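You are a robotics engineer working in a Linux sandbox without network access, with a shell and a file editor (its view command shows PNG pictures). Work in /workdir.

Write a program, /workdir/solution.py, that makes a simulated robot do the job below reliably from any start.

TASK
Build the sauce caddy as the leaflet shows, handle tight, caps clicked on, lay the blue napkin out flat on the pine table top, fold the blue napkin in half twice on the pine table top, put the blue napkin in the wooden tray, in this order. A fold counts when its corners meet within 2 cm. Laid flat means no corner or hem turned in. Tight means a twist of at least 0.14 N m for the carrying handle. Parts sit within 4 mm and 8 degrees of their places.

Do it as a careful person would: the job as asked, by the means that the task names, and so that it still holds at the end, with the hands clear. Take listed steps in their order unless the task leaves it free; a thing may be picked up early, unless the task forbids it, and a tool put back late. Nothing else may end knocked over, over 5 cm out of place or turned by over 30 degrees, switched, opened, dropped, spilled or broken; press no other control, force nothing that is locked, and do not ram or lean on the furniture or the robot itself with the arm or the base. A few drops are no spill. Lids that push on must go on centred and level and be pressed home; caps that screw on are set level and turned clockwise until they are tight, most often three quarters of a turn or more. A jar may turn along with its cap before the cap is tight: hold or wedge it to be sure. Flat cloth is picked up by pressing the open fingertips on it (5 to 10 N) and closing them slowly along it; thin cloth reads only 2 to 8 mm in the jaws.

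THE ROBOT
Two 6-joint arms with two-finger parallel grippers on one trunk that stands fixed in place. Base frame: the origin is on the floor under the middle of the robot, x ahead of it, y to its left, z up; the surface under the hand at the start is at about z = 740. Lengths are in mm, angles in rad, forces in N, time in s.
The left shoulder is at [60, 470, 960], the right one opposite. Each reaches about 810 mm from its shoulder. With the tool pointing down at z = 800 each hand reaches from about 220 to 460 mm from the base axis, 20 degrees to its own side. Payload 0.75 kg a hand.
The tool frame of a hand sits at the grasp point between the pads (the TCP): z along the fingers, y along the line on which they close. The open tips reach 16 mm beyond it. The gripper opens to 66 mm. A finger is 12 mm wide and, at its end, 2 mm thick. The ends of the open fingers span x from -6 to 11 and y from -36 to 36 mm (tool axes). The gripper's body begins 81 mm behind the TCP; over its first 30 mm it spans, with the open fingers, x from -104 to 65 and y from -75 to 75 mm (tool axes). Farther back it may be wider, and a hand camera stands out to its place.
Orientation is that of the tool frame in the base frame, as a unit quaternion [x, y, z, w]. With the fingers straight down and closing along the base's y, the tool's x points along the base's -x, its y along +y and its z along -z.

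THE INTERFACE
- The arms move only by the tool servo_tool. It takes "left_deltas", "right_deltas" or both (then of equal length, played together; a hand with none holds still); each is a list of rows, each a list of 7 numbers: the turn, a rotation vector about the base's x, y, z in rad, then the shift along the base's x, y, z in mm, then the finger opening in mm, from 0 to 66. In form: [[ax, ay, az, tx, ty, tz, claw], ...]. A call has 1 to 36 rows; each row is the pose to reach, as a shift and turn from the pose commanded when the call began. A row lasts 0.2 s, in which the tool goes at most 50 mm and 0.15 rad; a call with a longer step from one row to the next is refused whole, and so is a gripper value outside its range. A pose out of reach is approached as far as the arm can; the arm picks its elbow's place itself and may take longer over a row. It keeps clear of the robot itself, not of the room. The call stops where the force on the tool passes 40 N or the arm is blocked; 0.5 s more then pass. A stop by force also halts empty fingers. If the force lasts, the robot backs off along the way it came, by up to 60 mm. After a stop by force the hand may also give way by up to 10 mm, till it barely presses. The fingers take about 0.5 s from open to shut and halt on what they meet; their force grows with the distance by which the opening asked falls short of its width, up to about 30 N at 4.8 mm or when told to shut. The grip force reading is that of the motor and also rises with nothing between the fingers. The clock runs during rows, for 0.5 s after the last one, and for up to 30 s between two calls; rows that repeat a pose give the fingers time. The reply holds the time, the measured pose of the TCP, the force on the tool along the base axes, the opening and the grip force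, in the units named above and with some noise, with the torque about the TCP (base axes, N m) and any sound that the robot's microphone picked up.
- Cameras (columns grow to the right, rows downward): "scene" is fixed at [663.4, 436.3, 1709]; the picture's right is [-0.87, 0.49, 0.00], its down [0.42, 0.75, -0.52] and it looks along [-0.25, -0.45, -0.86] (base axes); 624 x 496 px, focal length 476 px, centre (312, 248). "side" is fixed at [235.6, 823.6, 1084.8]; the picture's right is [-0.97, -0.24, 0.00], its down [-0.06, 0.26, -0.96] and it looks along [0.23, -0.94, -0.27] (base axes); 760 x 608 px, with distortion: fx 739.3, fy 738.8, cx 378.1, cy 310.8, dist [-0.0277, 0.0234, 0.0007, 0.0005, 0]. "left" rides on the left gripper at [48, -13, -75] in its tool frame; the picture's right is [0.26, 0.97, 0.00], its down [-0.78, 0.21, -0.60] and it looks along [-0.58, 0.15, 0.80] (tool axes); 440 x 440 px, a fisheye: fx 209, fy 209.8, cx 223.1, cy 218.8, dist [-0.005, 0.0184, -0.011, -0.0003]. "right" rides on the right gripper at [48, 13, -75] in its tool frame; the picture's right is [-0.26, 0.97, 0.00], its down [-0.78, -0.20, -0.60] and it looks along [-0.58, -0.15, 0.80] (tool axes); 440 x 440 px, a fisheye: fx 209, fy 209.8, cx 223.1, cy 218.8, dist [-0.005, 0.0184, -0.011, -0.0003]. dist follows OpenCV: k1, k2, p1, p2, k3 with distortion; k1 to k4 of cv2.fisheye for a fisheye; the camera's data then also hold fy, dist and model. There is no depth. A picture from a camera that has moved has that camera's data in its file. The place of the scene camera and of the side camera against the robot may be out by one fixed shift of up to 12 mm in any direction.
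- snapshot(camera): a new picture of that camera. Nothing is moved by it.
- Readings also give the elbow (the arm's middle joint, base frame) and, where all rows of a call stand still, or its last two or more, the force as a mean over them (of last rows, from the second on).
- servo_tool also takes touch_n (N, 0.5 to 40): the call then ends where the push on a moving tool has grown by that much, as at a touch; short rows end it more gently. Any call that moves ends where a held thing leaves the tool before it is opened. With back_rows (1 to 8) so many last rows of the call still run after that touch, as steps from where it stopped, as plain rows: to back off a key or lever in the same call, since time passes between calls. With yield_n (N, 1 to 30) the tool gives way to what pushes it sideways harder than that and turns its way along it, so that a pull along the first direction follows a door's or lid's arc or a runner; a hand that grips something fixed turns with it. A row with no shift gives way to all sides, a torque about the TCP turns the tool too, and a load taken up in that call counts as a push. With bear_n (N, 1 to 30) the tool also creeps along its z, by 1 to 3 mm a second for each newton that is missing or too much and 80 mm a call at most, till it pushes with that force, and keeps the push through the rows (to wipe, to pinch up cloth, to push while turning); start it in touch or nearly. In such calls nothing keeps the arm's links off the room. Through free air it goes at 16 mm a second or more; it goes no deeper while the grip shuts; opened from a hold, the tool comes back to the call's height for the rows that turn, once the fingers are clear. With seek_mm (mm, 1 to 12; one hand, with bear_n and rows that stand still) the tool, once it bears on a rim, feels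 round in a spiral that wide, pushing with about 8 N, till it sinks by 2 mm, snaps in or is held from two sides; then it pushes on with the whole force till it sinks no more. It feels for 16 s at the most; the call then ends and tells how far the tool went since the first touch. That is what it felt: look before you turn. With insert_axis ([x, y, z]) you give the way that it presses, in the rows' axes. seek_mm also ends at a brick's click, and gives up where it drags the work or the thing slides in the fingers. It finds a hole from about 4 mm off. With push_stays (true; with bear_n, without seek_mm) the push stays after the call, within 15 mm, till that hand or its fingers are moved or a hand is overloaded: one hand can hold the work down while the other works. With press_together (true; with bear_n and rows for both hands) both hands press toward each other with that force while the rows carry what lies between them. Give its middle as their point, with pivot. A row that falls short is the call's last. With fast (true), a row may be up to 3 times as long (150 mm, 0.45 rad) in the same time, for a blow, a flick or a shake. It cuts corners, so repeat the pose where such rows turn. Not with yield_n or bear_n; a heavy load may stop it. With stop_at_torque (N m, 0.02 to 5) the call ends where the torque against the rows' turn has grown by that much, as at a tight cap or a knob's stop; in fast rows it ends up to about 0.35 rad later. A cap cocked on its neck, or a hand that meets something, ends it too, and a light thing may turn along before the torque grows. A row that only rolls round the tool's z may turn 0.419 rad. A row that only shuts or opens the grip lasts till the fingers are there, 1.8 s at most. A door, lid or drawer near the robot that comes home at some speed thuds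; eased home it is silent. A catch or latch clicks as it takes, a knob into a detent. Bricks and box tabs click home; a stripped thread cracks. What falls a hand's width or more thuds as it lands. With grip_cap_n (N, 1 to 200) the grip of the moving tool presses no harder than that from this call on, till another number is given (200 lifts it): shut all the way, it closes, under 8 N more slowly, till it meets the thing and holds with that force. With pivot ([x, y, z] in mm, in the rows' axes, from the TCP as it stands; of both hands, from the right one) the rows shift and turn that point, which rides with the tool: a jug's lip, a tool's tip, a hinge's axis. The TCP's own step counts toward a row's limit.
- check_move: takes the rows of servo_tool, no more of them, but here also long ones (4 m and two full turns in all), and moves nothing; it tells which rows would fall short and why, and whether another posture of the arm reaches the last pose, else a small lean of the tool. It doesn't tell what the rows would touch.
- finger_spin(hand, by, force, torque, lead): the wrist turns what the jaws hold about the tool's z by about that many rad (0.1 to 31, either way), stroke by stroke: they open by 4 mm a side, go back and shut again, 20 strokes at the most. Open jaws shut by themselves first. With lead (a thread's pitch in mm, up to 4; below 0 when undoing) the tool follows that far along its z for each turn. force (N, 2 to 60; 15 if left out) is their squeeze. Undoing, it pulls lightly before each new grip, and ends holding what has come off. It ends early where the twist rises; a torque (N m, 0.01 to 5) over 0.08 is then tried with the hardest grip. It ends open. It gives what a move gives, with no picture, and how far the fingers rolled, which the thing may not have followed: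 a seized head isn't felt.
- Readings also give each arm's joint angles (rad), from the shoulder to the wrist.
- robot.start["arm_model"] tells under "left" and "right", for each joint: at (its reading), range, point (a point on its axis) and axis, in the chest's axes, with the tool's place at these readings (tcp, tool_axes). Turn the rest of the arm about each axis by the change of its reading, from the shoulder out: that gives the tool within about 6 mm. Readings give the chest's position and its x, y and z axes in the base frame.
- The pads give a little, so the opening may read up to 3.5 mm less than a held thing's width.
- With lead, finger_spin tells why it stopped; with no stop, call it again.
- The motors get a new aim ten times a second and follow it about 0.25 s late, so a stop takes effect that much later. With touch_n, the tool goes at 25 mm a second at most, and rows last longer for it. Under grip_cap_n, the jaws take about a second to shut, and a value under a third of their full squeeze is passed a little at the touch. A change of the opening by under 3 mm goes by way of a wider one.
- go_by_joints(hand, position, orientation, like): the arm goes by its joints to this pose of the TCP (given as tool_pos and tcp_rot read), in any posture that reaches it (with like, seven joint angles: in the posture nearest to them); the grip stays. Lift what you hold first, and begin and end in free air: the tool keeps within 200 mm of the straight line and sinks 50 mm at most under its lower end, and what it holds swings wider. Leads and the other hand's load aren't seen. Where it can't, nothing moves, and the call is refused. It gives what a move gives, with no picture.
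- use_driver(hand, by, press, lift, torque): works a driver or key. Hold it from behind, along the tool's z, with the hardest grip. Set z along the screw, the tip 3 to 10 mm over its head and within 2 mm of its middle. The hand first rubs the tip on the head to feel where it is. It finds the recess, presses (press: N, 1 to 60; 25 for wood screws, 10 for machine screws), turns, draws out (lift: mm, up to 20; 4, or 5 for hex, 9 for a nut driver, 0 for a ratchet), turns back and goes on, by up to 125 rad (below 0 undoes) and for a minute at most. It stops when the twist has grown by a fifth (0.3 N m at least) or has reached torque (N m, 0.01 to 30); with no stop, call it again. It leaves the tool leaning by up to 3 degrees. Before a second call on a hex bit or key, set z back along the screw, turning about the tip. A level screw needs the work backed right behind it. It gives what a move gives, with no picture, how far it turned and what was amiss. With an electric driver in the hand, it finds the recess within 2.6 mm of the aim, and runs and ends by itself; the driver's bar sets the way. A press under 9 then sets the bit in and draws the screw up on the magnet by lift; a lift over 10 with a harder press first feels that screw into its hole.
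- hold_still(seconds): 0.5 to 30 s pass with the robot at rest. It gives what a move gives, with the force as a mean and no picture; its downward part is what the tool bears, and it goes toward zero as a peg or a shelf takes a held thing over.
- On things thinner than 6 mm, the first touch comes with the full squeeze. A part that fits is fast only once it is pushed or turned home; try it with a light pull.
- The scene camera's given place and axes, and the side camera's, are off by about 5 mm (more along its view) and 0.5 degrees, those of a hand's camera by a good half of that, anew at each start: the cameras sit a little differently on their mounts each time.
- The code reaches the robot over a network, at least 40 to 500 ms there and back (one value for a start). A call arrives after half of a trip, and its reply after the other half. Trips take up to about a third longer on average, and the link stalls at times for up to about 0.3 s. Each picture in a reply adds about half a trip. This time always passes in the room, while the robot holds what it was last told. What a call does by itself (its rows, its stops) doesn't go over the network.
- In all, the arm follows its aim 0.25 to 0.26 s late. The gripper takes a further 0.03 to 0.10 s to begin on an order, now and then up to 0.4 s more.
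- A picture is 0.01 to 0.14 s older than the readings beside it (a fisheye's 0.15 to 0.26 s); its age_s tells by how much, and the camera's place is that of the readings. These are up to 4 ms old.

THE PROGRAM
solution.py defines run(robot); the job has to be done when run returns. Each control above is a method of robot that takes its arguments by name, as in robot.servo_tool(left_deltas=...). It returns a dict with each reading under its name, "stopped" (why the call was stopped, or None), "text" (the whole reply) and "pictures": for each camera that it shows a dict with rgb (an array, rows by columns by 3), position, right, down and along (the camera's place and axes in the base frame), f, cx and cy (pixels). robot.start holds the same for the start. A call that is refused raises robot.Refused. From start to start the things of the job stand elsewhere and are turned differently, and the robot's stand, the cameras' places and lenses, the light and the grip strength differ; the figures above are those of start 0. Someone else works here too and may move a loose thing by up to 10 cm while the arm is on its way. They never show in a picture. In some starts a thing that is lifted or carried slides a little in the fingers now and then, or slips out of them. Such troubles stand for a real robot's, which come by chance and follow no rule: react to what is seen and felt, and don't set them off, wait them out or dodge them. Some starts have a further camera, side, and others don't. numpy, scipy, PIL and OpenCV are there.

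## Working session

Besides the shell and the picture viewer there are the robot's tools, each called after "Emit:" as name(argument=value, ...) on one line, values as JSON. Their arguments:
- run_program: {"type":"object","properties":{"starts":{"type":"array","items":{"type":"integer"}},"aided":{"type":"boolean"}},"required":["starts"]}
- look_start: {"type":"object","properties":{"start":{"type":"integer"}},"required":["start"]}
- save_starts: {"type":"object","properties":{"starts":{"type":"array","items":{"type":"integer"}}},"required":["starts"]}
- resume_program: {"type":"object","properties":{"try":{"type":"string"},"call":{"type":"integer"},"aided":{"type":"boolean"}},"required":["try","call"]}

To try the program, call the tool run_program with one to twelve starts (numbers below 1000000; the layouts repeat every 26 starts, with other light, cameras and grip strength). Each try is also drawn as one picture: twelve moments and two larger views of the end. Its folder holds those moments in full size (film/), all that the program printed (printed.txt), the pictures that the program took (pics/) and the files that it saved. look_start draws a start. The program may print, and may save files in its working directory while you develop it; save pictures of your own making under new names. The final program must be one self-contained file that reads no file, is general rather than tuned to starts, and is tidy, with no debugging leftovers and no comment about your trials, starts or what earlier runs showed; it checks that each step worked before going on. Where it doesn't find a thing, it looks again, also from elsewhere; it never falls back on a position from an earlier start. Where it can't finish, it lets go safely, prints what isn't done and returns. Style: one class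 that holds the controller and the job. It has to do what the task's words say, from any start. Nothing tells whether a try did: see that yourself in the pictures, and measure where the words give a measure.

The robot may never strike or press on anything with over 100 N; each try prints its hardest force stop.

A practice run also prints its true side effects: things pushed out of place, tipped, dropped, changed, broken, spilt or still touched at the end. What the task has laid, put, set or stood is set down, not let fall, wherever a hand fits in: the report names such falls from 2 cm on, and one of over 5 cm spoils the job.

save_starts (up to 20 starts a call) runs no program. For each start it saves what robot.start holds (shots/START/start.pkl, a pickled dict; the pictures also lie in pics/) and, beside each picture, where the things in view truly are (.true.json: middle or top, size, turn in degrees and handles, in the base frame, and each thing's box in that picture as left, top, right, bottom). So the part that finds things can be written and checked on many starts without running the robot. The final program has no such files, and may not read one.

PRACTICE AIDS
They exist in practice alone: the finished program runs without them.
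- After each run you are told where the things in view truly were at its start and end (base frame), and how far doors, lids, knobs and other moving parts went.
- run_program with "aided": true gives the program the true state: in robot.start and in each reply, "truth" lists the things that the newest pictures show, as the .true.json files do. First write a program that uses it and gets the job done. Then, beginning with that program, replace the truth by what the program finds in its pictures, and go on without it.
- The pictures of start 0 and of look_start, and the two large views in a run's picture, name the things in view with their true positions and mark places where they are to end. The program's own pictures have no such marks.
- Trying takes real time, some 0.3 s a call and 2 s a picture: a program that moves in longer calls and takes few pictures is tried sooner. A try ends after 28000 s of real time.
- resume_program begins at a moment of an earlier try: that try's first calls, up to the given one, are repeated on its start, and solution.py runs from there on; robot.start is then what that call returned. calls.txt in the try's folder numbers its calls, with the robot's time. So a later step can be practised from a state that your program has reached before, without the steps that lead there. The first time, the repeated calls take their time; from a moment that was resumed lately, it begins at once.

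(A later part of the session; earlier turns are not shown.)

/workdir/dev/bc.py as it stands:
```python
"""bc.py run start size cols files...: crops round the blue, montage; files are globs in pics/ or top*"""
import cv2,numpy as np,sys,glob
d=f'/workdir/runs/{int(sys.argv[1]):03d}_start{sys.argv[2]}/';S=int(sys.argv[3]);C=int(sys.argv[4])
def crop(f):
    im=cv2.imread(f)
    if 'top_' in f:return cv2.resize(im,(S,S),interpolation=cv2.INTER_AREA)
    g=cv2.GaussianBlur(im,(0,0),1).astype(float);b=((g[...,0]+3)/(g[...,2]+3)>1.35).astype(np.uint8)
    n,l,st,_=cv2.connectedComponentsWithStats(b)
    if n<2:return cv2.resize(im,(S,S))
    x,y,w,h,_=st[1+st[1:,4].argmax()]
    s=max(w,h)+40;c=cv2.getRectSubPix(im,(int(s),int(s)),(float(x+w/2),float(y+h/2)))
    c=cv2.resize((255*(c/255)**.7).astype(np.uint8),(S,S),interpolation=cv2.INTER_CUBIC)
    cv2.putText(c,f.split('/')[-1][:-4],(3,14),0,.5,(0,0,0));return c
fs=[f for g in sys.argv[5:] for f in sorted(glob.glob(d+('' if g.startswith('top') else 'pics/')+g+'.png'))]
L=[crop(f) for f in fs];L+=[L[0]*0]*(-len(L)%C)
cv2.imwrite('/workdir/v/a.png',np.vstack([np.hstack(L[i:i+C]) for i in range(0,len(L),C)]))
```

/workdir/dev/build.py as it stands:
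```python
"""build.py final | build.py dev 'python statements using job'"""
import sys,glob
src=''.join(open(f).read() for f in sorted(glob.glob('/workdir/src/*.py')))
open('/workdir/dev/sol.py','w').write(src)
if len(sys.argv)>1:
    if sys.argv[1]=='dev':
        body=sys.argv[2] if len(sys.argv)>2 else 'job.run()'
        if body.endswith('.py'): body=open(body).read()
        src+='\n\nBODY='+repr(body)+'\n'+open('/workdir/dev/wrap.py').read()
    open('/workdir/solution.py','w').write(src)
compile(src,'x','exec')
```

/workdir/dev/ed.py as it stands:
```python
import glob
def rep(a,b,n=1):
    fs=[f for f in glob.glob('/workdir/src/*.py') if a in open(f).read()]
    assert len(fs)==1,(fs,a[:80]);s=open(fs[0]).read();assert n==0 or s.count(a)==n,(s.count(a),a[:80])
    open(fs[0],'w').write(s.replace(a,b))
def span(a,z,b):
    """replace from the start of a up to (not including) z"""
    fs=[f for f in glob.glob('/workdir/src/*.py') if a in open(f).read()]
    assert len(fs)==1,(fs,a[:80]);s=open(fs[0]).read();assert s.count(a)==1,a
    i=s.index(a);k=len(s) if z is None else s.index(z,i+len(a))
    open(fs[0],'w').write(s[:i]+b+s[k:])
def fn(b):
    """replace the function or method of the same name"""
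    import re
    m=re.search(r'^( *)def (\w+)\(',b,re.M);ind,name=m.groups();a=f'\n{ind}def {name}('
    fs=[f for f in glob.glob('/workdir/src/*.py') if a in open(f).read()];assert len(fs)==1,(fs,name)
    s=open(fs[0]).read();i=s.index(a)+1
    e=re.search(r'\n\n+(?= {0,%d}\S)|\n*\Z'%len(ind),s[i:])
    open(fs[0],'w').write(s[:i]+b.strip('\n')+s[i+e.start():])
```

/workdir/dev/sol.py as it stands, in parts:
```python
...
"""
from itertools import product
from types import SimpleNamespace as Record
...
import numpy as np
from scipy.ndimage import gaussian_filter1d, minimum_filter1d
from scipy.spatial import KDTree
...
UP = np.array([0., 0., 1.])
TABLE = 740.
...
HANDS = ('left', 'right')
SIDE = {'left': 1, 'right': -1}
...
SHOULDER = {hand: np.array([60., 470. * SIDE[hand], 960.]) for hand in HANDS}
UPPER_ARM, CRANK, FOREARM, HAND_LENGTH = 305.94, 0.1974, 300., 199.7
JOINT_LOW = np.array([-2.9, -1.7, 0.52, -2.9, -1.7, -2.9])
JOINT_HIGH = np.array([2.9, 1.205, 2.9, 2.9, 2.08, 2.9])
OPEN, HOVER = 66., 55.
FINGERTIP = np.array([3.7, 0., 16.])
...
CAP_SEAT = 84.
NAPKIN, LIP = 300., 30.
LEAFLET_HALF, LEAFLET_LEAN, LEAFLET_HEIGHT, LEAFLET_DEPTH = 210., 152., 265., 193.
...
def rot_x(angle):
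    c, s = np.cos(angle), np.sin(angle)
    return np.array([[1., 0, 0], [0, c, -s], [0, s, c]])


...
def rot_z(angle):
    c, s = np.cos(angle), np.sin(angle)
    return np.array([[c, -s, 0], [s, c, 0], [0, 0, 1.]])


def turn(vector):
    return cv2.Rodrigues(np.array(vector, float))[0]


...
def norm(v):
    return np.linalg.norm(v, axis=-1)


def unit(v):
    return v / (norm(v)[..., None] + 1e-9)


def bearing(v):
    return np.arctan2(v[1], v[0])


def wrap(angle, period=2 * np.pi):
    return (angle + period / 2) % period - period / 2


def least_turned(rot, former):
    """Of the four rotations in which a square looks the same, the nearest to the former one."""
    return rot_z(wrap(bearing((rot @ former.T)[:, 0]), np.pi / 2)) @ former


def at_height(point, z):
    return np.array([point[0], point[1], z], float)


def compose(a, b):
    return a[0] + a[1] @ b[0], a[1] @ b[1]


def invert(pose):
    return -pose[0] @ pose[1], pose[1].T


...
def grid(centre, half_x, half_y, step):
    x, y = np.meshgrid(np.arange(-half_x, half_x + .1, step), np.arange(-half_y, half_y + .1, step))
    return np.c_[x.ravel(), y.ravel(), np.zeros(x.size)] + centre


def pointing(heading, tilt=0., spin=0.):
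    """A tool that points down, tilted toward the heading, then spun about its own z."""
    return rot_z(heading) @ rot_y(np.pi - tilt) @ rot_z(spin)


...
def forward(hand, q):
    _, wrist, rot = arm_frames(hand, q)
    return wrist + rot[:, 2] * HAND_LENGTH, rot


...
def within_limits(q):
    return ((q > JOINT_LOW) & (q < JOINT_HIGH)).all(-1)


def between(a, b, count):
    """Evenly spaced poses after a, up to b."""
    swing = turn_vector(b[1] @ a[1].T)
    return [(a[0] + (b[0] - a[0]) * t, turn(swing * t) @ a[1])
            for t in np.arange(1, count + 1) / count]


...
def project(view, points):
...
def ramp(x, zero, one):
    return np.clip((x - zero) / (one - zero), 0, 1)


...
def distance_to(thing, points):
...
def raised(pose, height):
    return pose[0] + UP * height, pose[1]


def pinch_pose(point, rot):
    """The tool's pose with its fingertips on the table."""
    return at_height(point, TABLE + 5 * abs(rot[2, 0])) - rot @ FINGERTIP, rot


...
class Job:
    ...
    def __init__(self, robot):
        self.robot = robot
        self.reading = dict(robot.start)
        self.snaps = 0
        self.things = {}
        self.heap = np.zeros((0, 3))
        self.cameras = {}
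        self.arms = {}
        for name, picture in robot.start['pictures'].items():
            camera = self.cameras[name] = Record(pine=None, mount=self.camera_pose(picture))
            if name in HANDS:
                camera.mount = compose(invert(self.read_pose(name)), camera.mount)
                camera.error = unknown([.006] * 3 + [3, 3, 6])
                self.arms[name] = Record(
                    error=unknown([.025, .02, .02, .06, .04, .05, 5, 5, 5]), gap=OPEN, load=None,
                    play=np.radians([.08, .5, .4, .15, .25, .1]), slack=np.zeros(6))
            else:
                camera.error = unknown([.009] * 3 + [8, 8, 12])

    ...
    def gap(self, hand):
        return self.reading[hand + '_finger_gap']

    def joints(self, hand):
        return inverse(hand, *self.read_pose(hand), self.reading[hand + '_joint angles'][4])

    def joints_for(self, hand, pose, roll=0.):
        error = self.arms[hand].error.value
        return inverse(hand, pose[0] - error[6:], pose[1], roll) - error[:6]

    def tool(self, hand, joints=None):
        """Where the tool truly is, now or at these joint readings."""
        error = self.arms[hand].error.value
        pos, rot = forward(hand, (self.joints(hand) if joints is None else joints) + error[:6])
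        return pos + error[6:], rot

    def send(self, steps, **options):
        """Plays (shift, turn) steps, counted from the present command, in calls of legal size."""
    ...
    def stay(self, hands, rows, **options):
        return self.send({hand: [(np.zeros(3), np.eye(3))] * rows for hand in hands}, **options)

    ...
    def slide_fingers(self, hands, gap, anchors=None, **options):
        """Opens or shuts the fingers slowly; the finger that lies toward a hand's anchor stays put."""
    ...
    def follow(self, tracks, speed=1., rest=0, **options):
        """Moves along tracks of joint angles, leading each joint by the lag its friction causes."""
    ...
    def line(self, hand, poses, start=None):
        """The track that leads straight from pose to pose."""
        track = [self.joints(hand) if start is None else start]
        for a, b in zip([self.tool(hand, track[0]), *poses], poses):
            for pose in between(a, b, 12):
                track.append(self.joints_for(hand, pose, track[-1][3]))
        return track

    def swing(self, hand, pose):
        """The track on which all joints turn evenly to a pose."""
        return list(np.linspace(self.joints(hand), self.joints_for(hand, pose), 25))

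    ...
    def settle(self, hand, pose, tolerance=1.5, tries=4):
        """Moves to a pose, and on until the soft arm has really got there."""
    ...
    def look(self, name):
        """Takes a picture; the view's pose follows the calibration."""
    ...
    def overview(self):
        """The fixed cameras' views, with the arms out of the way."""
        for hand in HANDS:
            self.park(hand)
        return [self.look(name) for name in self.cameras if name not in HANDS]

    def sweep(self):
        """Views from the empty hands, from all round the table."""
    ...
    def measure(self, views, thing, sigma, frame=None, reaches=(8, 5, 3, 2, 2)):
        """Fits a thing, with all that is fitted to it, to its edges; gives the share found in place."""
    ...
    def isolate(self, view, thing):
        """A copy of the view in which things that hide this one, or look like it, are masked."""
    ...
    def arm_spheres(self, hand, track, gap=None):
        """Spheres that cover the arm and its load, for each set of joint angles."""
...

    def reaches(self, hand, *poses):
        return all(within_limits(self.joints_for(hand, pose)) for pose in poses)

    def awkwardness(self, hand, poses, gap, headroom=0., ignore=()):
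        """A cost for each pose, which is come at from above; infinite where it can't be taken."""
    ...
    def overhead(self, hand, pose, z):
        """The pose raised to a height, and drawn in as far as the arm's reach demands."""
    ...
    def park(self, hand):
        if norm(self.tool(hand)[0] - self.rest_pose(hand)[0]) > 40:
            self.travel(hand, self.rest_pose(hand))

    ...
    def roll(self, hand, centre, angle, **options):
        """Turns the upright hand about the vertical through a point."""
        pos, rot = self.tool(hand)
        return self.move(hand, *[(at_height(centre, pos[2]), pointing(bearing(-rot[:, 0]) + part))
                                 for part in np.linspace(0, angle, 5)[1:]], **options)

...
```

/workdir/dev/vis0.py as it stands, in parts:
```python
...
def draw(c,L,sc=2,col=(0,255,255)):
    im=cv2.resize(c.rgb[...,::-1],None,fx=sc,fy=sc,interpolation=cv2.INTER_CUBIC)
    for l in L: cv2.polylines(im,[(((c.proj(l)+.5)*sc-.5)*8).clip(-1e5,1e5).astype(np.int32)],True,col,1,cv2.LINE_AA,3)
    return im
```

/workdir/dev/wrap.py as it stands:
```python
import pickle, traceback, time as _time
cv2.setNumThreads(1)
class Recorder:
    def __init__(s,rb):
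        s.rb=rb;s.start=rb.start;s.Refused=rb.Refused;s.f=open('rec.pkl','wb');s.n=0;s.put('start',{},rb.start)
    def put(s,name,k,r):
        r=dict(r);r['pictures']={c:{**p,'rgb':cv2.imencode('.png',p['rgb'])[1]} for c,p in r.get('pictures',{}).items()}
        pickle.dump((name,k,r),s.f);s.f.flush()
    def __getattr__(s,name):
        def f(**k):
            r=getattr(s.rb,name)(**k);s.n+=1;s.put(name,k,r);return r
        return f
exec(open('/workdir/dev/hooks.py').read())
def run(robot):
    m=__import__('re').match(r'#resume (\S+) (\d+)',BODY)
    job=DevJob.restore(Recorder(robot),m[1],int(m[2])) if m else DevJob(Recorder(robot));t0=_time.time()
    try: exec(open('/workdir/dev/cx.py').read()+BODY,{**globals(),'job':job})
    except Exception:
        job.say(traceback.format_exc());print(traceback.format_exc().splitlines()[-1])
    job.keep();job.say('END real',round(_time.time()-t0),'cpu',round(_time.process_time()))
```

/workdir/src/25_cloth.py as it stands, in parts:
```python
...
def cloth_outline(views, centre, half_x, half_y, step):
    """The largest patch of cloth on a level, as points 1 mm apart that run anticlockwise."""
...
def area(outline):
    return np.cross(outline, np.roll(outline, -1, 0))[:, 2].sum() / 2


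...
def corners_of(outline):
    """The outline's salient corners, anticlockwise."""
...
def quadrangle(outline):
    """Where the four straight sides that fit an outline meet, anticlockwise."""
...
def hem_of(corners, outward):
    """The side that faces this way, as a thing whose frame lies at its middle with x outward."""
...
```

```bash
cd /workdir; cp -r src dev/src_bak1; cat >> src/25_cloth.py <<'E'

def sides_of(corners):
    return norm(np.roll(corners, -1, 0) - corners)


def flaw(outline, width, length):
    """By how much an outline misses a rectangle of this size: in a side, a diagonal or a corner."""
    corners = quadrangle(outline)
    diagonals = norm(corners[:2] - corners[2:])
    return max(*abs(np.sort(sides_of(corners)) - (width, width, length, length)),
               abs(diagonals[0] - diagonals[1]) / 2, *norm(outline[:, None] - corners).min(0))


def likely_hems(outline, crease):
    """Pairs of corners with a long, straight edge between them, the most like a hem first.

    Edges along the crease, the line by which the cloth was last held, count for less.
    """
    pairs = []
    for a, b in permutations(corners_of(outline), 2):
        length = norm(b.pos - a.pos)
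        run = np.roll(outline, -a.index, 0)[:(b.index - a.index) % len(outline)]
        bulge = (run - a.pos) @ np.cross(unit(b.pos - a.pos), UP)
        score = min(length, 290) / 100 - max(length - 315, 0) / 15 - bulge.max() / 30 + bulge.min() / 80
        for corner in (a, b):
            score -= max(corner.angle - 1.6, .3 * (1.4 - corner.angle), 0) + min(corner.blunt, 10) / 30
        if crease is not None and max(abs(a.pos[0] - crease), abs(b.pos[0] - crease)) < 60:
            score -= 2
        if length > 165 and score > 0:
            pairs.append(Record(score=score, ends=(a, b)))
    return sorted(pairs, key=lambda pair: -pair.score)


def corner_spot(corner, depth):
    """Where and how to pinch up a ridge just inside a corner."""
    return Record(pos=corner.pos + corner.inward * depth, along=corner.inward, width=48., strict=1.5,
                  anchor=np.zeros(3), dip=0.)


def hem_spot(hem, offset, lip):
    """Where and how to pin the cloth with one finger and sweep a lip of the hem up against it."""
    width = lip + 12
    return Record(pos=hem.pos + hem.rot @ (width / 2 - lip, offset, 0), along=hem.rot[:, 1], width=width,
                  strict=9, anchor=-hem.rot[:, 0], dip=.03)


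def stroke_spot(edge, outward, pull=0.):
    """Where and how to pin the cloth with one finger and stroke it out to its edge with the other."""
    return Record(pos=edge - outward * 70, along=np.cross(UP, outward), width=1., strict=9,
                  anchor=-outward * (1 + pull), dip=-.08)

E
cat > src/85_napkin.py <<'E'

    # ------------------------------------------------------------ handling cloth

    def fingertips(self, hand):
        pos, rot = self.tool(hand)
        return pos + rot @ FINGERTIP

    def upright(self, hand):
        """The tool's rotation, were it to point straight down."""
        return pointing(bearing(self.tool(hand)[1][:, 1]) - np.pi / 2)

    def leaning(self, hand, point, rot):
        """The tool's pose with its fingertips at a point, leaning out as far as reach demands."""
        axis = unit(np.cross(point - SHOULDER[hand], UP))
        for lean in np.arange(0, 1.2, .04):
            leant = turn(axis * lean) @ rot
            pose = point - leant @ FINGERTIP, leant
            q = self.joints_for(hand, pose)
            if q[1] < JOINT_HIGH[1] - .01 and q[2] > JOINT_LOW[2] + .15:
                break
        return pose

    def lead(self, ways, speed=.6, rest=1):
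        """Leads fingertips along ways of (point, rotation); tells whether all then hold cloth."""
        tracks = {}
        for hand, way in ways.items():
            start = (self.fingertips(hand), self.tool(hand)[1])
            tracks[hand] = self.line(hand, [self.leaning(hand, *pose) for a, b in zip([start, *way], way)
                                            for pose in between(a, b, 3)])
        self.follow(tracks, speed, rest)
        return self.holds(ways)

    def lift(self, hands, height, speed=.6):
        return self.lead({hand: [(self.fingertips(hand) + UP * height, self.tool(hand)[1])]
                          for hand in hands}, speed)

    def holds(self, hands):
        return all(self.gap(hand) > .7 and self.arms[hand].gap == 0 for hand in hands)

    def look_past_arms(self, name):
        """A view in which the arms and the caddy are masked."""
        view = self.isolate(self.look(name), self.things['table'])
        for hand in set(HANDS) - {name}:
            centres, radii = self.arm_spheres(hand, [self.joints(hand)])
            sizes = (radii + 12) * view.focal[0] / norm(centres[0] - view.pos)
            for pixel, size in zip(np.clip(project(view, centres[0]), -2000, 2000), sizes):
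                for mask in (view.free, view.real):
                    cv2.circle(mask, pixel.astype(int).tolist(), int(size) + 1, 0, -1)
        return view

    def view_napkin(self):
        """The napkin's outline, as the fixed camera and both hands see it from above."""
        for _ in range(4):
            tracks, near = {}, self.napkin
            for hand in HANDS:
                place = np.array([np.clip(near[0], 340, 400), near[1] + 230 * SIDE[hand], TABLE + 240])
                self.arms[hand].gap = OPEN
                tracks[hand] = self.swing(hand, self.leaning(hand, place, pointing(-1.4 * SIDE[hand], .55)))
            self.follow(tracks, rest=2)
            views = [self.look_past_arms(name) for name in ('scene', *HANDS)]
            outline = cloth_outline(views, at_height(near, TABLE + 2), 300, 450, 2)
            self.draw('view', views, outline)
            if outline is None:
                views = self.overview() + self.sweep()
                outline = cloth_outline(views, self.things['table'].pos + UP * 2, 350, 700, 5)
            if outline is not None:
                self.napkin = outline.mean(0)
                if norm(self.napkin - near) < 130 and len(views) == 3:
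                    return outline
        raise RuntimeError('the napkin is not to be found')

    def pinch_options(self, hand, spot):
        """Costs and poses for setting the fingertips on a spot, the best first."""
        poses, penalties = [], []
        for step, tilt in product(range(24), (0, .15, .3, .5, .7, .9, -.15, -.3, -.5, -.7, -.9)):
            rot = pointing(bearing(spot.along) + step * np.pi / 12, tilt)
            poses.append(pinch_pose(spot.pos, rot))
            wrist = poses[-1][0] - rot[:, 2] * HAND_LENGTH
            penalties.append(spot.strict * abs(wrap(step * np.pi / 12, np.pi)) + 1.5 * abs(tilt)
                             + 5 * ramp(abs(self.joints_for(hand, poses[-1])[5]), 1.6, 2.6)
                             + 5 * ramp(wrist[0], 260, 220))
        cost = self.awkwardness(hand, poses, OPEN, HOVER) + penalties
        return [(cost[i], poses[i]) for i in np.argsort(cost)[:25] if np.isfinite(cost[i])]

    def pinch_poses(self, spots):
        """The cost of getting at these spots, one for each hand named, and the poses for it."""
        best = (np.inf, None)
        for choice in product(*[self.pinch_options(hand, spot) for hand, spot in spots.items()]):
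            cost, poses = sum(c[0] for c in choice), dict(zip(spots, (c[1] for c in choice)))
            if cost < best[0] and len(spots) == 2:
                (a, size_a), (b, size_b) = [self.arm_spheres(hand, [self.joints_for(hand, pose)], OPEN)
                                            for hand, pose in poses.items()]
                room = (norm(a[0][:, None] - b[0]) - size_a[:, None] - size_b).min()
                cost += 3 * np.exp(-room / 25) if room > 15 else np.inf
            if cost < best[0]:
                best = (cost, poses)
        return best

    def share_out(self, *spots):
        """The cost of getting at one spot or two, and which hand is to take which."""
        choices = [dict(zip(hands, spots)) for hands in permutations(HANDS)]
        costs = [self.pinch_poses(choice)[0] for choice in choices]
        return min(costs), choices[np.argmin(costs)]

    def hover(self, spots):
        """Brings the hands to just above their spots; tells whether they can get there."""
        _, poses = self.pinch_poses(spots)
        if poses is None:
            return False
        for hand in set(HANDS) - set(spots):
            self.park(hand)
        for hand, spot in spots.items():
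            self.arms[hand].gap = spot.width
            spot.rot = turn(np.cross(unit(spot.anchor), UP) * spot.dip) @ poses[hand][1]
        self.follow({hand: self.swing(hand, self.overhead(hand, pose, TABLE + 130))
                     for hand, pose in poses.items()})
        self.follow({hand: self.line(hand, [raised(pose, 45)]) for hand, pose in poses.items()}, .6, rest=2)
        return all(norm(self.tool(hand)[0] - raised(pose, 45)[0]) < 25 for hand, pose in poses.items())

    def rub(self, spots, gap, force):
        """Presses the fingertips on the cloth, level, and shuts or opens them along it."""
        bearing_down = dict(bear_n=force, insert_axis=[0, 0, -1])
        for hand, spot in spots.items():
            self.settle(hand, raised(pinch_pose(spot.pos, spot.rot), 8), 2.)
        self.stay(spots, 6, **bearing_down)
        for _ in range(2):
            closing = {hand: self.tool(hand)[1][:, 1] for hand in spots}
            self.send({hand: [(np.zeros(3), turn(np.cross(UP, y) * (y[2] - spots[hand].rot[2, 1])))] * 3
                       for hand, y in closing.items()}, **bearing_down)
        self.slide_fingers(spots, gap, {hand: spot.anchor for hand, spot in spots.items()}, **bearing_down)

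    def pinch(self, spots):
        """Pinches the cloth up from just above; tells whether all the hands hold it."""
        self.rub(spots, 0., 5)
        return self.lift(spots, 15, .3)

    def stroke(self, *spots):
        _, spots = self.share_out(*spots)
        if self.hover(spots):
            self.rub(spots, OPEN, 4)
        self.lift(spots, 80)

    def release(self, hands, anchors=None):
        self.slide_fingers(hands, 30., anchors)
        self.lift(hands, 100, .4)

    def give_up_hold(self):
        """Lowers whatever cloth a hand still holds onto the table, and lets go of it."""
        holding = [hand for hand in HANDS if self.holds([hand])]
        if holding:
            self.lead({hand: [(at_height(self.fingertips(hand), TABLE + 25), self.tool(hand)[1])]
                       for hand in holding})
            self.slide_fingers(holding, 40.)
        for hand in HANDS:
            if self.fingertips(hand)[2] < TABLE + 80:
                self.lift([hand], 100)

    # ------------------------------------------------------------ laying the napkin flat

    def choose_bench(self):
        """The middle of a free patch of table, within reach of both hands, to spread the napkin on."""
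        places = grid((420, 0, TABLE), 30, 300, 5)
        patches = places[:, None] + grid(UP * 5, NAPKIN / 2, NAPKIN / 2, 30)
        room = np.min([distance_to(self.things[name], patches).min(1) - margin
                       for name, margin in (('table', 15), ('tray', 35), ('leaflet', 20))
                       if self.things[name].pos is not None], 0)
        wish = (390, min(0, self.things['table'].pos[1] + 130), TABLE)
        return places[(norm(places - wish) - 10 * np.minimum(room, 0)).argmin()]

    def trail(self, hand):
        """Lets the cloth hang from one hand, and draws it out along the table."""
        def way(*stations):
            return {hand: [(self.bench + (0, y * SIDE[hand], z), pointing(-1.3 * SIDE[hand]))
                           for y, z in stations]}

        return (self.lift([hand], 150, 1.) and self.lead(way((-230, 400)), 1., rest=4)
                and self.lead(way((-60, 290), (175, 30), (195, 8))))

    def spread(self, sense):
        """Lets the cloth hang taut between both hands; lays it out toward the robot, or away at -1."""
        def chord():
            return self.fingertips('left') - self.fingertips('right')

        def ways(*stations):
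            return {hand: [(np.array([x, self.bench[1] + SIDE[hand] * norm(chord()) / 2, TABLE + z]), rot)
                           for x, z in stations] for hand, rot in rots.items()}

        rots = {hand: rot_x(-.25 * SIDE[hand]) @ rot_z(np.pi / 2 - bearing(chord())) @ self.upright(hand)
                for hand in HANDS}
        if not (self.lift(HANDS, 120) and self.lead(ways((self.bench[0], 335)))):
            return False
        for hand in HANDS * 2:
            before = norm(chord())
            self.stay([hand], 14, bear_n=3, insert_axis=[0, SIDE[hand], 0])
            if norm(chord()) < before + 12 or not self.holds(HANDS):
                break
        self.hang('taut')
        depth = np.interp(norm(chord()), (180, 255, 350), (310, 275, 210))
        first = max(self.bench[0] + sense * 205, 220)
        return (self.lead(ways((first, depth + 30)), rest=4)
                and self.lead(ways(*[(first - sense * run, z) for run, z in
                                     ((10, depth), (105, depth - 35), (310, 20), (330, 6))])))

    def take_by_hem(self, outline, crease, depth, least, flip):
        """Spreads the cloth by the ends of what looks most like a hem; tells whether that was done."""
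        for pair in likely_hems(outline, crease)[:4]:
            cost, spots = self.share_out(*[corner_spot(corner, depth) for corner in pair.ends])
            self.say('PAIR', round(pair.score, 2), [c.pos[:2].round().tolist() for c in pair.ends], cost)
            if pair.score > least and cost < 16:
                chord = spots['left'].pos - spots['right'].pos
                beyond = (outline.mean(0) - spots['right'].pos) @ np.cross(chord, UP) > 0
                return self.hover(spots) and self.pinch(spots) and self.spread(1 if beyond != flip else -1)
        return None

    def take_by_tip(self, outline, depth):
        """Trails the cloth by a corner that sticks far out."""
        corners = sorted(corners_of(outline), key=lambda c: 30 * c.angle - norm(c.pos - outline.mean(0)))
        middle = Record(pos=outline.mean(0), inward=np.array([1., 0, 0]))
        for corner in [*corners, middle]:
            cost, spots = self.share_out(corner_spot(corner, depth))
            if cost < 7:
                return self.hover(spots) and self.pinch(spots) and self.trail(*spots)
        raise RuntimeError('no hand can get at the napkin')

    def smooth(self, corners):
        """Stretches the napkin along both diagonals and strokes its corners out."""
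        for ends in (corners[::2], corners[1::2]):
            self.stroke(*[stroke_spot(end, unit(end - corners.mean(0)), .25) for end in ends])

    def lay_flat(self):
        """Takes the napkin up and lays it out anew until it lies flat; gives its corners."""
        crease, before, depth = None, 0., 26
        for attempt in range(16):
            outline = self.view_napkin()
            square = flaw(outline, FLAT, FLAT) < 60 and norm(self.napkin - self.bench) < 60
            self.say('FLAW', flaw(outline, FLAT, FLAT), sides_of(quadrangle(outline)).round())
            if square:
                self.smooth(quadrangle(outline))
                outline = self.view_napkin()
                self.say('FLAW', flaw(outline, FLAT, FLAT), sides_of(quadrangle(outline)).round())
                if flaw(outline, FLAT, FLAT) < 13:
                    return quadrangle(outline)
            share = area(outline) / NAPKIN ** 2
            stuck = crease is not None and share < min(.62, 1.08 * before)
            done = None if stuck else self.take_by_hem(outline, crease, depth, .3 if attempt else 1.5, square)
            crease = self.fingertips('left')[0] if done else None
            if done is None:
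                done = self.take_by_tip(outline, depth)
            if done:
                self.napkin = self.bench
                self.release([hand for hand in HANDS if self.holds([hand])])
            self.give_up_hold()
            before, depth = share, 26 if done else 26 + (depth - 16) % 30
        raise RuntimeError('the napkin would not lie flat')

    # ------------------------------------------------------------ folding and putting away

    def measure_hem(self, views, hem):
        return self.measure(views, hem, [0, 0, .05, 15, 15, 0], reaches=(22, 14, 8, 5))

    def take_hem(self, hem, offsets, lip):
        """Pinches a hem up, with each hand at its offset from the middle."""
        spots = {hand: hem_spot(hem, offset, lip) for hand, offset in offsets.items()}
        if not self.hover(spots):
            return False
        self.measure_hem([self.look_past_arms(hand) for hand in spots], hem)
        for hand, offset in offsets.items():
            spots[hand].pos = hem_spot(hem, offset, lip).pos
        return self.pinch(spots)

    def fold(self, moving, target, offsets, lip, short):
        """Lays the one hem on the other, setting it down short by as much as it will spring forward."""
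        def ways(*stations):
            ends = {hand: at_height(target.pos - target.rot @ (lip + short, offset, 0), TABLE)
                    for hand, offset in offsets.items()}
            return {hand: [(start + (ends[hand] - start) * share + UP * z, rots[hand])
                           for share, z in stations] for hand, start in starts.items()}

        if not self.take_hem(moving, offsets, lip):
            return False
        self.hang('held')
        starts = {hand: at_height(self.fingertips(hand), TABLE) for hand in offsets}
        rots = {hand: self.upright(hand) for hand in offsets}
        if not self.lead(ways((.2, 50), (.4, 88), (.55, 100), (.7, 90)), .4, rest=2):
            return False
        self.measure_hem([self.look_past_arms(name) for name in ('scene', *offsets)], target)
        if not (self.lead(ways((.87, 58), (.98, 28), (1, 12)), .35) and self.lead(ways((1, 12)), .3)):
            return False
        self.hang('down')
        self.release(offsets, {hand: -target.rot[:, 0] for hand in offsets})
        self.hang('off')
        return True

    def fold_once(self, corners):
        """Folds the far hem onto the near one with both hands."""
        moving, target = hem_of(corners, (1, 0, 0)), hem_of(corners, (-1, 0, 0))
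        if not self.fold(moving, target, {hand: SIDE[hand] * (moving.half - 45) for hand in HANDS}, 27, 8):
            return False
        self.stroke(*[stroke_spot(target.pos + target.rot[:, 1] * side * (target.half - 25), target.rot[:, 0])
                      for side in (-1, 1)])
        return True

    def fold_again(self, corners):
        """Folds the right end onto the left one with the hand that reaches both better."""
        moving, target = hem_of(corners, (0, -1, 0)), hem_of(corners, (0, 1, 0))
        hand = 'right' if corners[:, 1].mean() < 60 else 'left'
        if not self.fold(moving, target, {hand: -12}, 36, 0):
            return False
        self.stroke(stroke_spot(target.pos + target.rot[:, 1] * (target.half - 30), target.rot[:, 0]))
        return True

    def draw_into_tray(self, corners):
        """Takes the folded napkin by its back and draws it, low, over the tray's rim."""
        hand, tray, back = 'right', self.things['tray'], hem_of(corners, (0, -1, 0))
        if not self.take_hem(back, {hand: 0}, 40):
            return False
        self.hang('held')
        start, rot = at_height(self.fingertips(hand), TABLE), back.rot.T @ self.upright(hand)
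        entry = least_turned(tray.rot, rot_z(bearing(tray.pos - start)))
        rim = tray.pos - entry[:, 0] * 70
        curve = CubicHermiteSpline((0, 1), (start, rim), norm(rim - start) * np.array([back.rot, entry])[:, :, 0])
        way = [(curve(t) + UP * 45, rot_z(bearing(curve(t, 1))) @ rot) for t in np.linspace(0, 1, 9)[1:]]
        if not self.lead({hand: way}, .4):
            return False
        self.hang('rim')
        way = [(tray.pos + entry @ (x, 0, z), entry @ rot) for x, z in ((0, 45), (30, 30), (38, 14))]
        if not self.lead({hand: way}, .3):
            return False
        self.release([hand], {hand: -entry[:, 0]})
        self.hang('end')
        return True
E
cd dev; python3 - <<'E'
from ed import *
rep("from itertools import product","from itertools import permutations, product")
rep("from scipy.ndimage","from scipy.interpolate import CubicHermiteSpline\nfrom scipy.ndimage")
rep("NAPKIN, LIP = 300., 30.","NAPKIN, FLAT, HALVED = 300., 295., 147.")
rep("        self.heap = np.zeros((0, 3))\n","        self.heap = np.zeros((0, 3))\n        self.bench = self.napkin = None\n")
E
echo "route pick set_down look_at fit lower locate seated pinch spread trail hover fold take_by_tip give_up_hold move_caddy" > traced.txt
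cat > t.py <<'E'
#resume 030_start23 536
job.heap=np.zeros((0,3));job.bench=job.napkin=job.choose_bench();job.say(job.bench)
def V(w,l):
    o=job.view_napkin();Q=quadrangle(o);job.say('FLAW',flaw(o,w,l),sides_of(Q).round(),Q[:,:2].round().tolist());job.look('side');return Q
job.smooth(V(FLAT,FLAT))
job.fold_once(V(FLAT,FLAT))
job.fold_again(V(HALVED,FLAT))
job.draw_into_tray(V(HALVED,HALVED))
E
python3 build.py dev t.py
```

```text
(no output)
```

Emit:
resume_program(try="030_start23", call=536, aided=true)

```text
start 23: the program ran to its end; ended at 1389 s after 115 calls; force stops 0; side effects: none; picture: runs/047_start23/film.png
truly, at the start (base frame, mm): sauce caddy middle [380.0, 206.0, 760.0], turned 80.0 degrees; red squeeze bottle middle [603.0, 260.0, 787.0], turned 83.0 degrees; yellow squeeze bottle middle [603.0, 471.0, 787.0], turned 20.0 degrees; green squeeze bottle middle [639.0, 47.0, 787.0], turned 168.0 degrees; salt shaker middle [583.0, -181.0, 778.0], turned 166.0 degrees; carrying handle middle [558.0, -63.0, 811.0], turned -144.0 degrees; red nozzle cap middle [514.0, 250.0, 756.0], turned -19.0 degrees; yellow nozzle cap middle [522.0, 185.0, 756.0], turned -25.0 degrees; green nozzle cap middle [573.0, 374.0, 756.0], turned 77.0 degrees; blue napkin middle [449.0, 5.0, 765.0], its own corners [[428.0, 31.0, 743.0], [430.0, -77.0, 743.0], [414.0, -26.0, 785.0], [458.0, 117.0, 741.0]], 20% lying open; pine table top top [590.0, 0.0, 740.0], turned 90.0 degrees; tray top [450.0, -473.0, 745.0], turned 173.0 degrees
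truly, at the end (base frame, mm): sauce caddy middle [398.0, 600.0, 760.0], turned 81.0 degrees; red squeeze bottle middle [357.0, 571.0, 795.0], turned 133.0 degrees; yellow squeeze bottle middle [367.0, 641.0, 795.0], turned -34.0 degrees; green squeeze bottle middle [427.0, 560.0, 795.0], turned -74.0 degrees; salt shaker middle [438.0, 631.0, 786.0], turned 70.0 degrees; carrying handle middle [398.0, 600.0, 839.0], turned -108.0 degrees; red nozzle cap middle [357.0, 571.0, 848.0], turned -24.0 degrees; yellow nozzle cap middle [367.0, 641.0, 848.0], turned -31.0 degrees; green nozzle cap middle [427.0, 560.0, 848.0], turned -148.0 degrees; blue napkin middle [451.0, -455.0, 752.0], its own corners [[393.0, -391.0, 751.0], [478.0, -377.0, 749.0], [379.0, -390.0, 746.0], [401.0, -374.0, 748.0]], 25% lying open; pine table top top [590.0, 0.0, 740.0], turned 90.0 degrees; tray top [450.0, -473.0, 745.0], turned 173.0 degrees; wooden tray middle [450.0, -473.0, 751.0], turned 173.0 degrees
```

```bash
cd /workdir; W=200 dev/cl 47 23 | grep -v -E "area|hover|> pinch"; python3 dev/bc.py 47 23 400 4 'top*'
```

```text
536 t1169 [390 0 740]
540 t1170 NAP view [[284,-135,758],[561,-130,747],[553,154,749],[264,152,744]] 0.93 758.0
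540 t1170 FLAW 19.630033862161667 [284 275 291 276] [[552,-131],[543,153],[268,150],[276,-141]]
552 t1198 < {} STOP ['row 13 (right hand): the arm was blocked (hand on the other arm)']
553 t1201 < {} STOP ['row 9 (right hand): the arm was blocked (hand on the other arm)']
558 t1206 NAP view [[284,-135,757],[562,-128,748],[554,154,749],[265,152,744]] 0.93 758.0
558 t1206 FLAW 20.42552368651849 [281 275 294 277] [[554,-129],[543,152],[268,151],[277,-142]]
559 t1206 > fold (hem,hem,{left:95.66,right:-95.66},27,8)
563 t1212 measure hem [550.8 11.3 742] d [2.5 0 0] share 0.35 
570 t1226 = pinch True
571 t1226 HANG held [[286,-133,758],[548,-117,748],[547,137,751],[269,153,744]] tips [520 105 751] [528 -84 754] span 188.2 g 1.7 1.9
575 t1232 measure hem [273 3.9 742] d [0.3 -0.4 0] share 0.59 
576 t1236 < {} STOP ['row 10 (right hand): the arm was blocked (hand on the other arm)']
578 t1238 HANG down [[281,-133,759],[355,-141,781],[340,144,758],[274,153,744]] tips [332 123 756] [338 -111 765] span 234.1 g 1.5 1.8
581 t1244 HANG off [[282,-133,759],[359,-140,747],[334,142,744],[272,153,744]] tips [320 121 856] [323 -116 865] span 237.6 g 30.4 29.8
581 t1244 = fold True
597 t1271 NAP view [[288,-137,755],[374,-135,743],[262,125,752],[277,150,745]] 0.47 763.0
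597 t1271 FLAW 21.190196436807582 [301 126 282 146] [[429,-148],[403,152],[277,145],[283,-137]]
598 t1271 > fold (hem,hem,{right:-12},36,0)
602 t1283 measure hem [355.7 -144 742] d [0.1 -1.3 0] share 0.27 
608 t1295 = pinch True
609 t1295 HANG held [[308,-119,780],[364,-108,781],[256,121,750],[274,142,744]] tips [289 601 1055] [345 -110 752] span 774.9 g 66.4 2.1
612 t1300 measure hem [332 142.8 742] d [-8.2 -5.6 -0] share 0.42 
615 t1305 HANG down [[287,105,780],[336,103,782],[254,125,744],[273,144,744]] tips [289 601 1056] [320 106 752] span 581.3 g 66.4 2.1
618 t1311 HANG off [[266,114,756],[346,152,752],[254,125,741],[273,144,744]] tips [289 601 1056] [320 121 850] span 523.0 g 66.4 30.5
618 t1311 = fold True
631 t1342 NAP view [[267,129,747],[348,145,747],[251,114,741],[270,133,741]] 0.25 776.0
631 t1342 FLAW 19.14051119124 [130 152 142 135] [[410,8],[401,137],[249,128],[276,-11]]
636 t1356 measure hem [338.9 -10.5 742] d [-4.4 -9 0] share 0.36 
644 t1371 = pinch True
645 t1371 HANG held [[267,135,747],[348,154,747],[251,121,741],[270,141,741]] tips [288 602 1052] [336 26 752] span 651.9 g 65.7 8.0
647 t1379 HANG rim [[399,-292,744],[481,-275,745],[382,-298,741],[403,-280,741]] tips [287 602 1053] [458 -396 800] span 1044.3 g 65.7 8.0
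651 t1388 HANG end [[393,-391,751],[478,-377,749],[379,-390,746],[401,-374,748]] tips [287 602 1053] [440 -524 851] span 1154.3 g 65.7 30.1
651 t1388 END real 406 cpu 6
```

View /workdir/v/a.png

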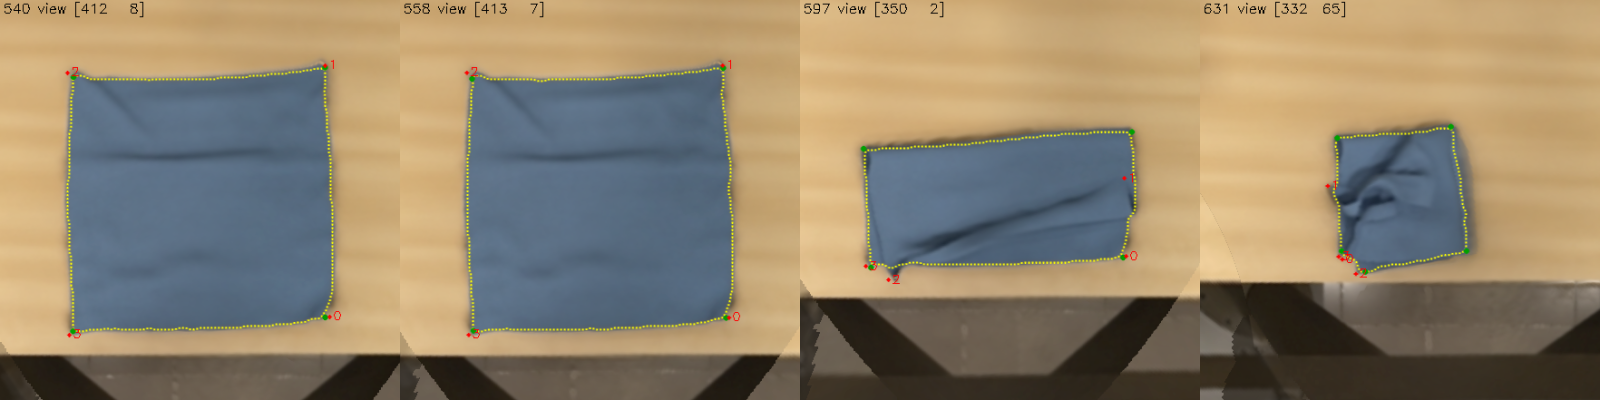

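```bash
cd /workdir/dev; python3 - <<'E'
from ed import *
rep('''    def reaches(self, hand, *poses):
        return all(within_limits(self.joints_for(hand, pose)) for pose in poses)
''','''    def apart(self, tracks):
        """How far the arms keep from each other on tracks that they follow together."""
        if len(tracks) < 2:
            return np.inf
        (a, size_a), (b, size_b) = [self.arm_spheres(hand, track[::-2], OPEN) for hand, track in tracks.items()]
        return (norm(a[:, :, None] - b[:, None]) - size_a[:, None] - size_b).min()

    def swing_to(self, poses, **options):
        """Swings one arm or both to their poses, on a way as wide as keeps them apart."""
        direct = {hand: self.swing(hand, pose) for hand, pose in poses.items()}
        bow = np.outer(np.sin(np.linspace(0, np.pi, 25)).clip(0) ** .7, np.eye(6)[0])
        choices = [{hand: list(track - width * bow) for hand, track in direct.items()} for width in (0, .1, .2, .3)]
        self.follow(max(choices, key=lambda tracks: min(round(self.apart(tracks), 0), 40)), **options)
''')
fn('''
    def lead(self, ways, speed=.6, rest=1):
        """Leads fingertips along ways of (point, rotation); tells whether all got there with cloth."""
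        tracks = {}
        for hand, way in ways.items():
            start = (self.fingertips(hand), self.tool(hand)[1])
            tracks[hand] = self.line(hand, [self.leaning(hand, *pose) for a, b in zip([start, *way], way)
                                            for pose in between(a, b, 3)])
        if self.apart(tracks) > 0:
            self.follow(tracks, speed, rest)
        return self.holds(ways) and all(norm(self.fingertips(hand) - way[-1][0]) < 35
                                        for hand, way in ways.items())
''')
span("            tracks, near = {}, self.napkin","            views = [self.look_past",'''            poses, near = {}, self.napkin
            for hand in HANDS:
                place = np.array([np.clip(near[0], 340, 400), near[1] + 230 * SIDE[hand], TABLE + 240])
                poses[hand] = self.leaning(hand, place, pointing(-1.4 * SIDE[hand], .55))
                self.arms[hand].gap = OPEN
            self.swing_to(poses, rest=2)
''')
span("            if cost < best[0] and len(spots) == 2:","            if cost < best[0]:\n",'''            if cost < best[0]:
                room = self.apart({hand: [self.joints_for(hand, pose)] for hand, pose in poses.items()})
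                cost += 3 * np.exp(-room / 25) if room > 20 else np.inf
''')
rep('''        self.follow({hand: self.swing(hand, self.overhead(hand, pose, TABLE + 130))
                     for hand, pose in poses.items()})
''','''        self.swing_to({hand: self.overhead(hand, pose, TABLE + 130) for hand, pose in poses.items()})
''')
span("    def spread(self, sense):","        for hand in HANDS * 2:",'''    def hang_out(self):
        """Raises the cloth with both hands and brings them side by side, leaning apart as need be."""
        chord = self.fingertips('left') - self.fingertips('right')
        start = (self.fingertips('right') + chord / 2, rot_z(bearing(chord) - np.pi / 2))
        end, ways = (self.bench + UP * 335, np.eye(3)), {}
        for lean in (.2, .4, .6, .8):
            holds = {hand: (np.array([0, SIDE[hand] * norm(chord) / 2, 0]),
                            rot_x(-lean * SIDE[hand]) @ start[1].T @ self.upright(hand)) for hand in HANDS}
            if self.apart({hand: [self.joints_for(hand, self.leaning(hand, *compose(raised(end, -300), hold)))]
                           for hand, hold in holds.items()}) > 25:
                break
        for hand, hold in holds.items():
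            now = compose(invert(start), (self.fingertips(hand), self.tool(hand)[1]))
            ways[hand] = list(map(compose, between(start, end, 4), between(now, hold, 4)))
        return self.lead(ways) and {hand: hold[1] for hand, hold in holds.items()}

    def spread(self, sense):
        """Lets the cloth hang taut between both hands; lays it out toward the robot, or away at -1."""
        def span():
            return norm(self.fingertips('left') - self.fingertips('right'))

        def ways(*stations):
            return {hand: [(np.array([x, self.bench[1] + SIDE[hand] * span() / 2, TABLE + z]), rot)
                           for x, z in stations] for hand, rot in rots.items()}

        rots = self.lift(HANDS, 120) and self.hang_out()
        if not rots:
            return False
''')
rep("norm(chord())","span()",0)
rep("rots = {hand: self.upright(hand) for hand in offsets}","rots = {hand: self.tool(hand)[1] for hand in offsets}")
rep("pos=edge - outward * 70,","pos=edge - outward * (66 + 28 * pull),")
rep("unit(end - corners.mean(0)), .25)","unit(end - corners.mean(0)), .7)")
rep("            self.rub(spots, OPEN, 4)\n","            self.rub(spots, OPEN, 4)\n            self.hang('stroked')\n")
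E
grep -n "self.reaches" ../src/*; python3 build.py dev t.py
```

```text
(no output)
```

Emit:
resume_program(try="030_start23", call=536, aided=true)

```text
start 23: the program ran to its end; ended at 1401 s after 122 calls; force stops 0; side effects: none; picture: runs/048_start23/film.png
truly, at the start (base frame, mm): sauce caddy middle [380.0, 206.0, 760.0], turned 80.0 degrees; red squeeze bottle middle [603.0, 260.0, 787.0], turned 83.0 degrees; yellow squeeze bottle middle [603.0, 471.0, 787.0], turned 20.0 degrees; green squeeze bottle middle [639.0, 47.0, 787.0], turned 168.0 degrees; salt shaker middle [583.0, -181.0, 778.0], turned 166.0 degrees; carrying handle middle [558.0, -63.0, 811.0], turned -144.0 degrees; red nozzle cap middle [514.0, 250.0, 756.0], turned -19.0 degrees; yellow nozzle cap middle [522.0, 185.0, 756.0], turned -25.0 degrees; green nozzle cap middle [573.0, 374.0, 756.0], turned 77.0 degrees; blue napkin middle [449.0, 5.0, 765.0], its own corners [[428.0, 31.0, 743.0], [430.0, -77.0, 743.0], [414.0, -26.0, 785.0], [458.0, 117.0, 741.0]], 20% lying open; pine table top top [590.0, 0.0, 740.0], turned 90.0 degrees; tray top [450.0, -473.0, 745.0], turned 173.0 degrees
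truly, at the end (base frame, mm): sauce caddy middle [398.0, 600.0, 760.0], turned 81.0 degrees; red squeeze bottle middle [357.0, 571.0, 795.0], turned 133.0 degrees; yellow squeeze bottle middle [367.0, 641.0, 795.0], turned -34.0 degrees; green squeeze bottle middle [427.0, 560.0, 795.0], turned -74.0 degrees; salt shaker middle [438.0, 631.0, 786.0], turned 70.0 degrees; carrying handle middle [398.0, 600.0, 839.0], turned -108.0 degrees; red nozzle cap middle [357.0, 571.0, 848.0], turned -24.0 degrees; yellow nozzle cap middle [367.0, 641.0, 848.0], turned -31.0 degrees; green nozzle cap middle [427.0, 560.0, 848.0], turned -148.0 degrees; blue napkin middle [445.0, -462.0, 751.0], its own corners [[378.0, -405.0, 756.0], [377.0, -388.0, 746.0], [371.0, -408.0, 746.0], [392.0, -393.0, 746.0]], 25% lying open; pine table top top [590.0, 0.0, 740.0], turned 90.0 degrees; tray top [450.0, -473.0, 745.0], turned 173.0 degrees; wooden tray middle [450.0, -473.0, 751.0], turned 173.0 degrees
```

```bash
cd /workdir; W=200 dev/cl 48 23 | grep -v -E "area|hover|> pinch"; python3 dev/bc.py 48 23 400 4 'top*'
```

```text
536 t1169 [390 0 740]
540 t1170 NAP view [[284,-135,758],[561,-130,747],[553,154,749],[264,152,744]] 0.93 758.0
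540 t1170 FLAW 20.01544449852736 [284 275 293 276] [[552,-131],[543,152],[268,152],[276,-141]]
550 t1191 HANG stroked [[283,-127,758],[564,-132,748],[555,151,746],[262,158,744]] tips [297 127 744] [524 -101 746] span 321.5 g 66.2 66.3
562 t1216 HANG stroked [[273,-145,743],[564,-135,749],[564,155,744],[269,150,743]] tips [523 116 743] [301 -114 744] span 319.6 g 65.8 65.9
567 t1222 NAP view [[280,-141,752],[565,-131,748],[562,159,746],[269,150,744]] 0.96 753.0
567 t1222 FLAW 13.1207409336875 [284 282 289 282] [[559,-129],[556,154],[274,144],[277,-145]]
568 t1222 > fold (hem,hem,{left:96.92,right:-96.92},27,8)
572 t1229 measure hem [560.2 13.4 742] d [3 0.9 0] share 0.45 
579 t1243 = pinch True
580 t1243 HANG held [[292,-141,753],[554,-116,756],[545,143,768],[279,151,743]] tips [535 110 751] [533 -84 752] span 194.7 g 2.3 1.9
584 t1247 measure hem [282.8 3.6 742] d [7.4 4.3 -0] share 0.66 
587 t1253 HANG down [[285,-138,756],[340,-125,757],[327,133,769],[273,150,743]] tips [316 101 752] [320 -93 751] span 194.2 g 2.3 2.0
590 t1259 HANG off [[282,-141,753],[348,-134,744],[340,130,763],[271,149,744]] tips [304 102 854] [310 -95 854] span 197.0 g 30.1 29.7
590 t1259 = fold True
600 t1278 HANG stroked [[295,-145,741],[298,-124,759],[265,131,741],[283,151,744]] tips [325 120 745] [327 -113 747] span 232.9 g 65.8 66.1
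605 t1283 NAP view [[292,-145,742],[294,-135,766],[262,129,741],[279,149,744]] 0.48 766.0
605 t1283 FLAW 13.544261840965165 [294 137 289 141] [[422,-145],[411,149],[273,144],[281,-145]]
606 t1283 > fold (hem,hem,{right:-12},36,0)
610 t1296 measure hem [360.5 -146.3 742] d [9.3 -1.4 0] share 0.55 
616 t1309 = pinch True
617 t1309 HANG held [[314,-122,773],[320,-116,799],[260,119,741],[277,139,744]] tips [287 600 1048] [349 -112 752] span 773.0 g 65.4 2.3
620 t1313 measure hem [337.7 138.1 742] d [-4.3 -8 -0] share 0.41 
623 t1318 HANG down [[290,90,770],[290,116,781],[256,121,741],[273,135,744]] tips [287 600 1048] [324 102 750] span 581.1 g 65.4 2.4
626 t1324 HANG off [[283,121,772],[279,150,741],[256,120,741],[273,135,741]] tips [287 600 1048] [324 115 845] span 526.6 g 65.4 30.5
626 t1324 = fold True
635 t1350 HANG stroked [[264,119,759],[253,132,741],[253,107,741],[269,122,741]] tips [298 95 745] [286 -594 1067] span 760.5 g 66.0 30.5
640 t1358 NAP view [[265,123,757],[254,135,741],[254,110,741],[270,124,741]] 0.26 770.0
640 t1358 FLAW 26.48021982628478 [121 143 157 146] [[416,15],[401,135],[258,137],[274,-19]]
645 t1370 measure hem [348.8 -9.9 742] d [4 -7.9 0] share 0.46 
651 t1383 = pinch True
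652 t1383 HANG held [[255,110,755],[248,127,741],[247,102,741],[263,117,741]] tips [290 601 1052] [340 26 752] span 650.2 g 66.0 2.6
654 t1391 HANG rim [[389,-311,749],[386,-295,741],[381,-320,741],[399,-307,741]] tips [290 601 1052] [458 -398 798] span 1043.6 g 66.0 2.6
658 t1400 HANG end [[378,-405,756],[377,-388,746],[371,-408,746],[392,-393,746]] tips [289 601 1052] [443 -526 855] span 1154.3 g 66.0 30.6
658 t1400 END real 317 cpu 7
```

View /workdir/v/a.png

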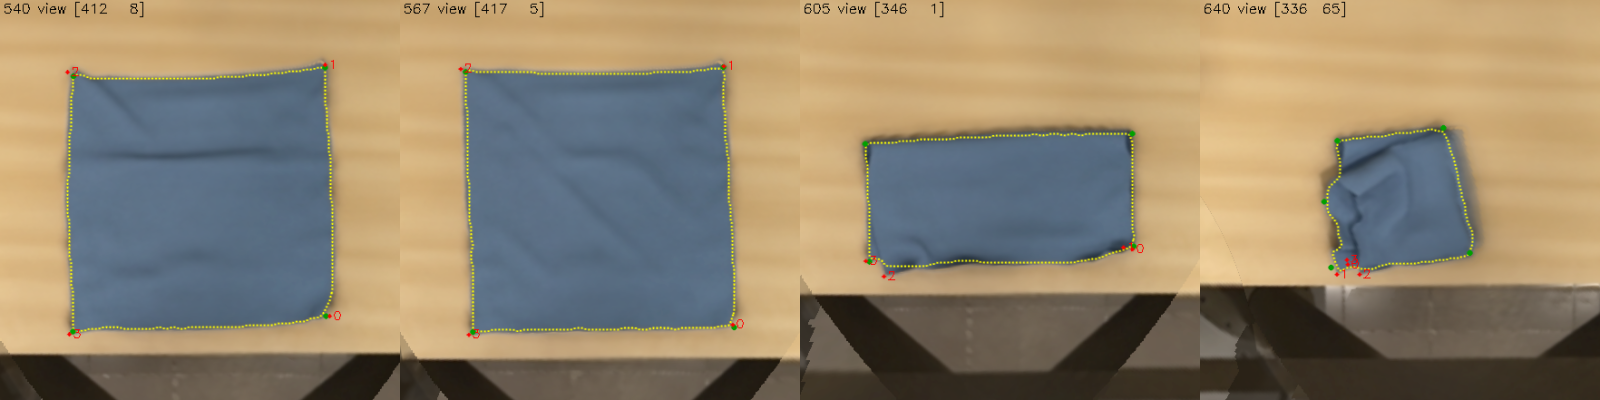

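```bash
cd /workdir; ls runs/048_start23/pics/*side.png | wc -l; python3 dev/bc.py 48 23 380 5 '*side'
```

```text
18
```

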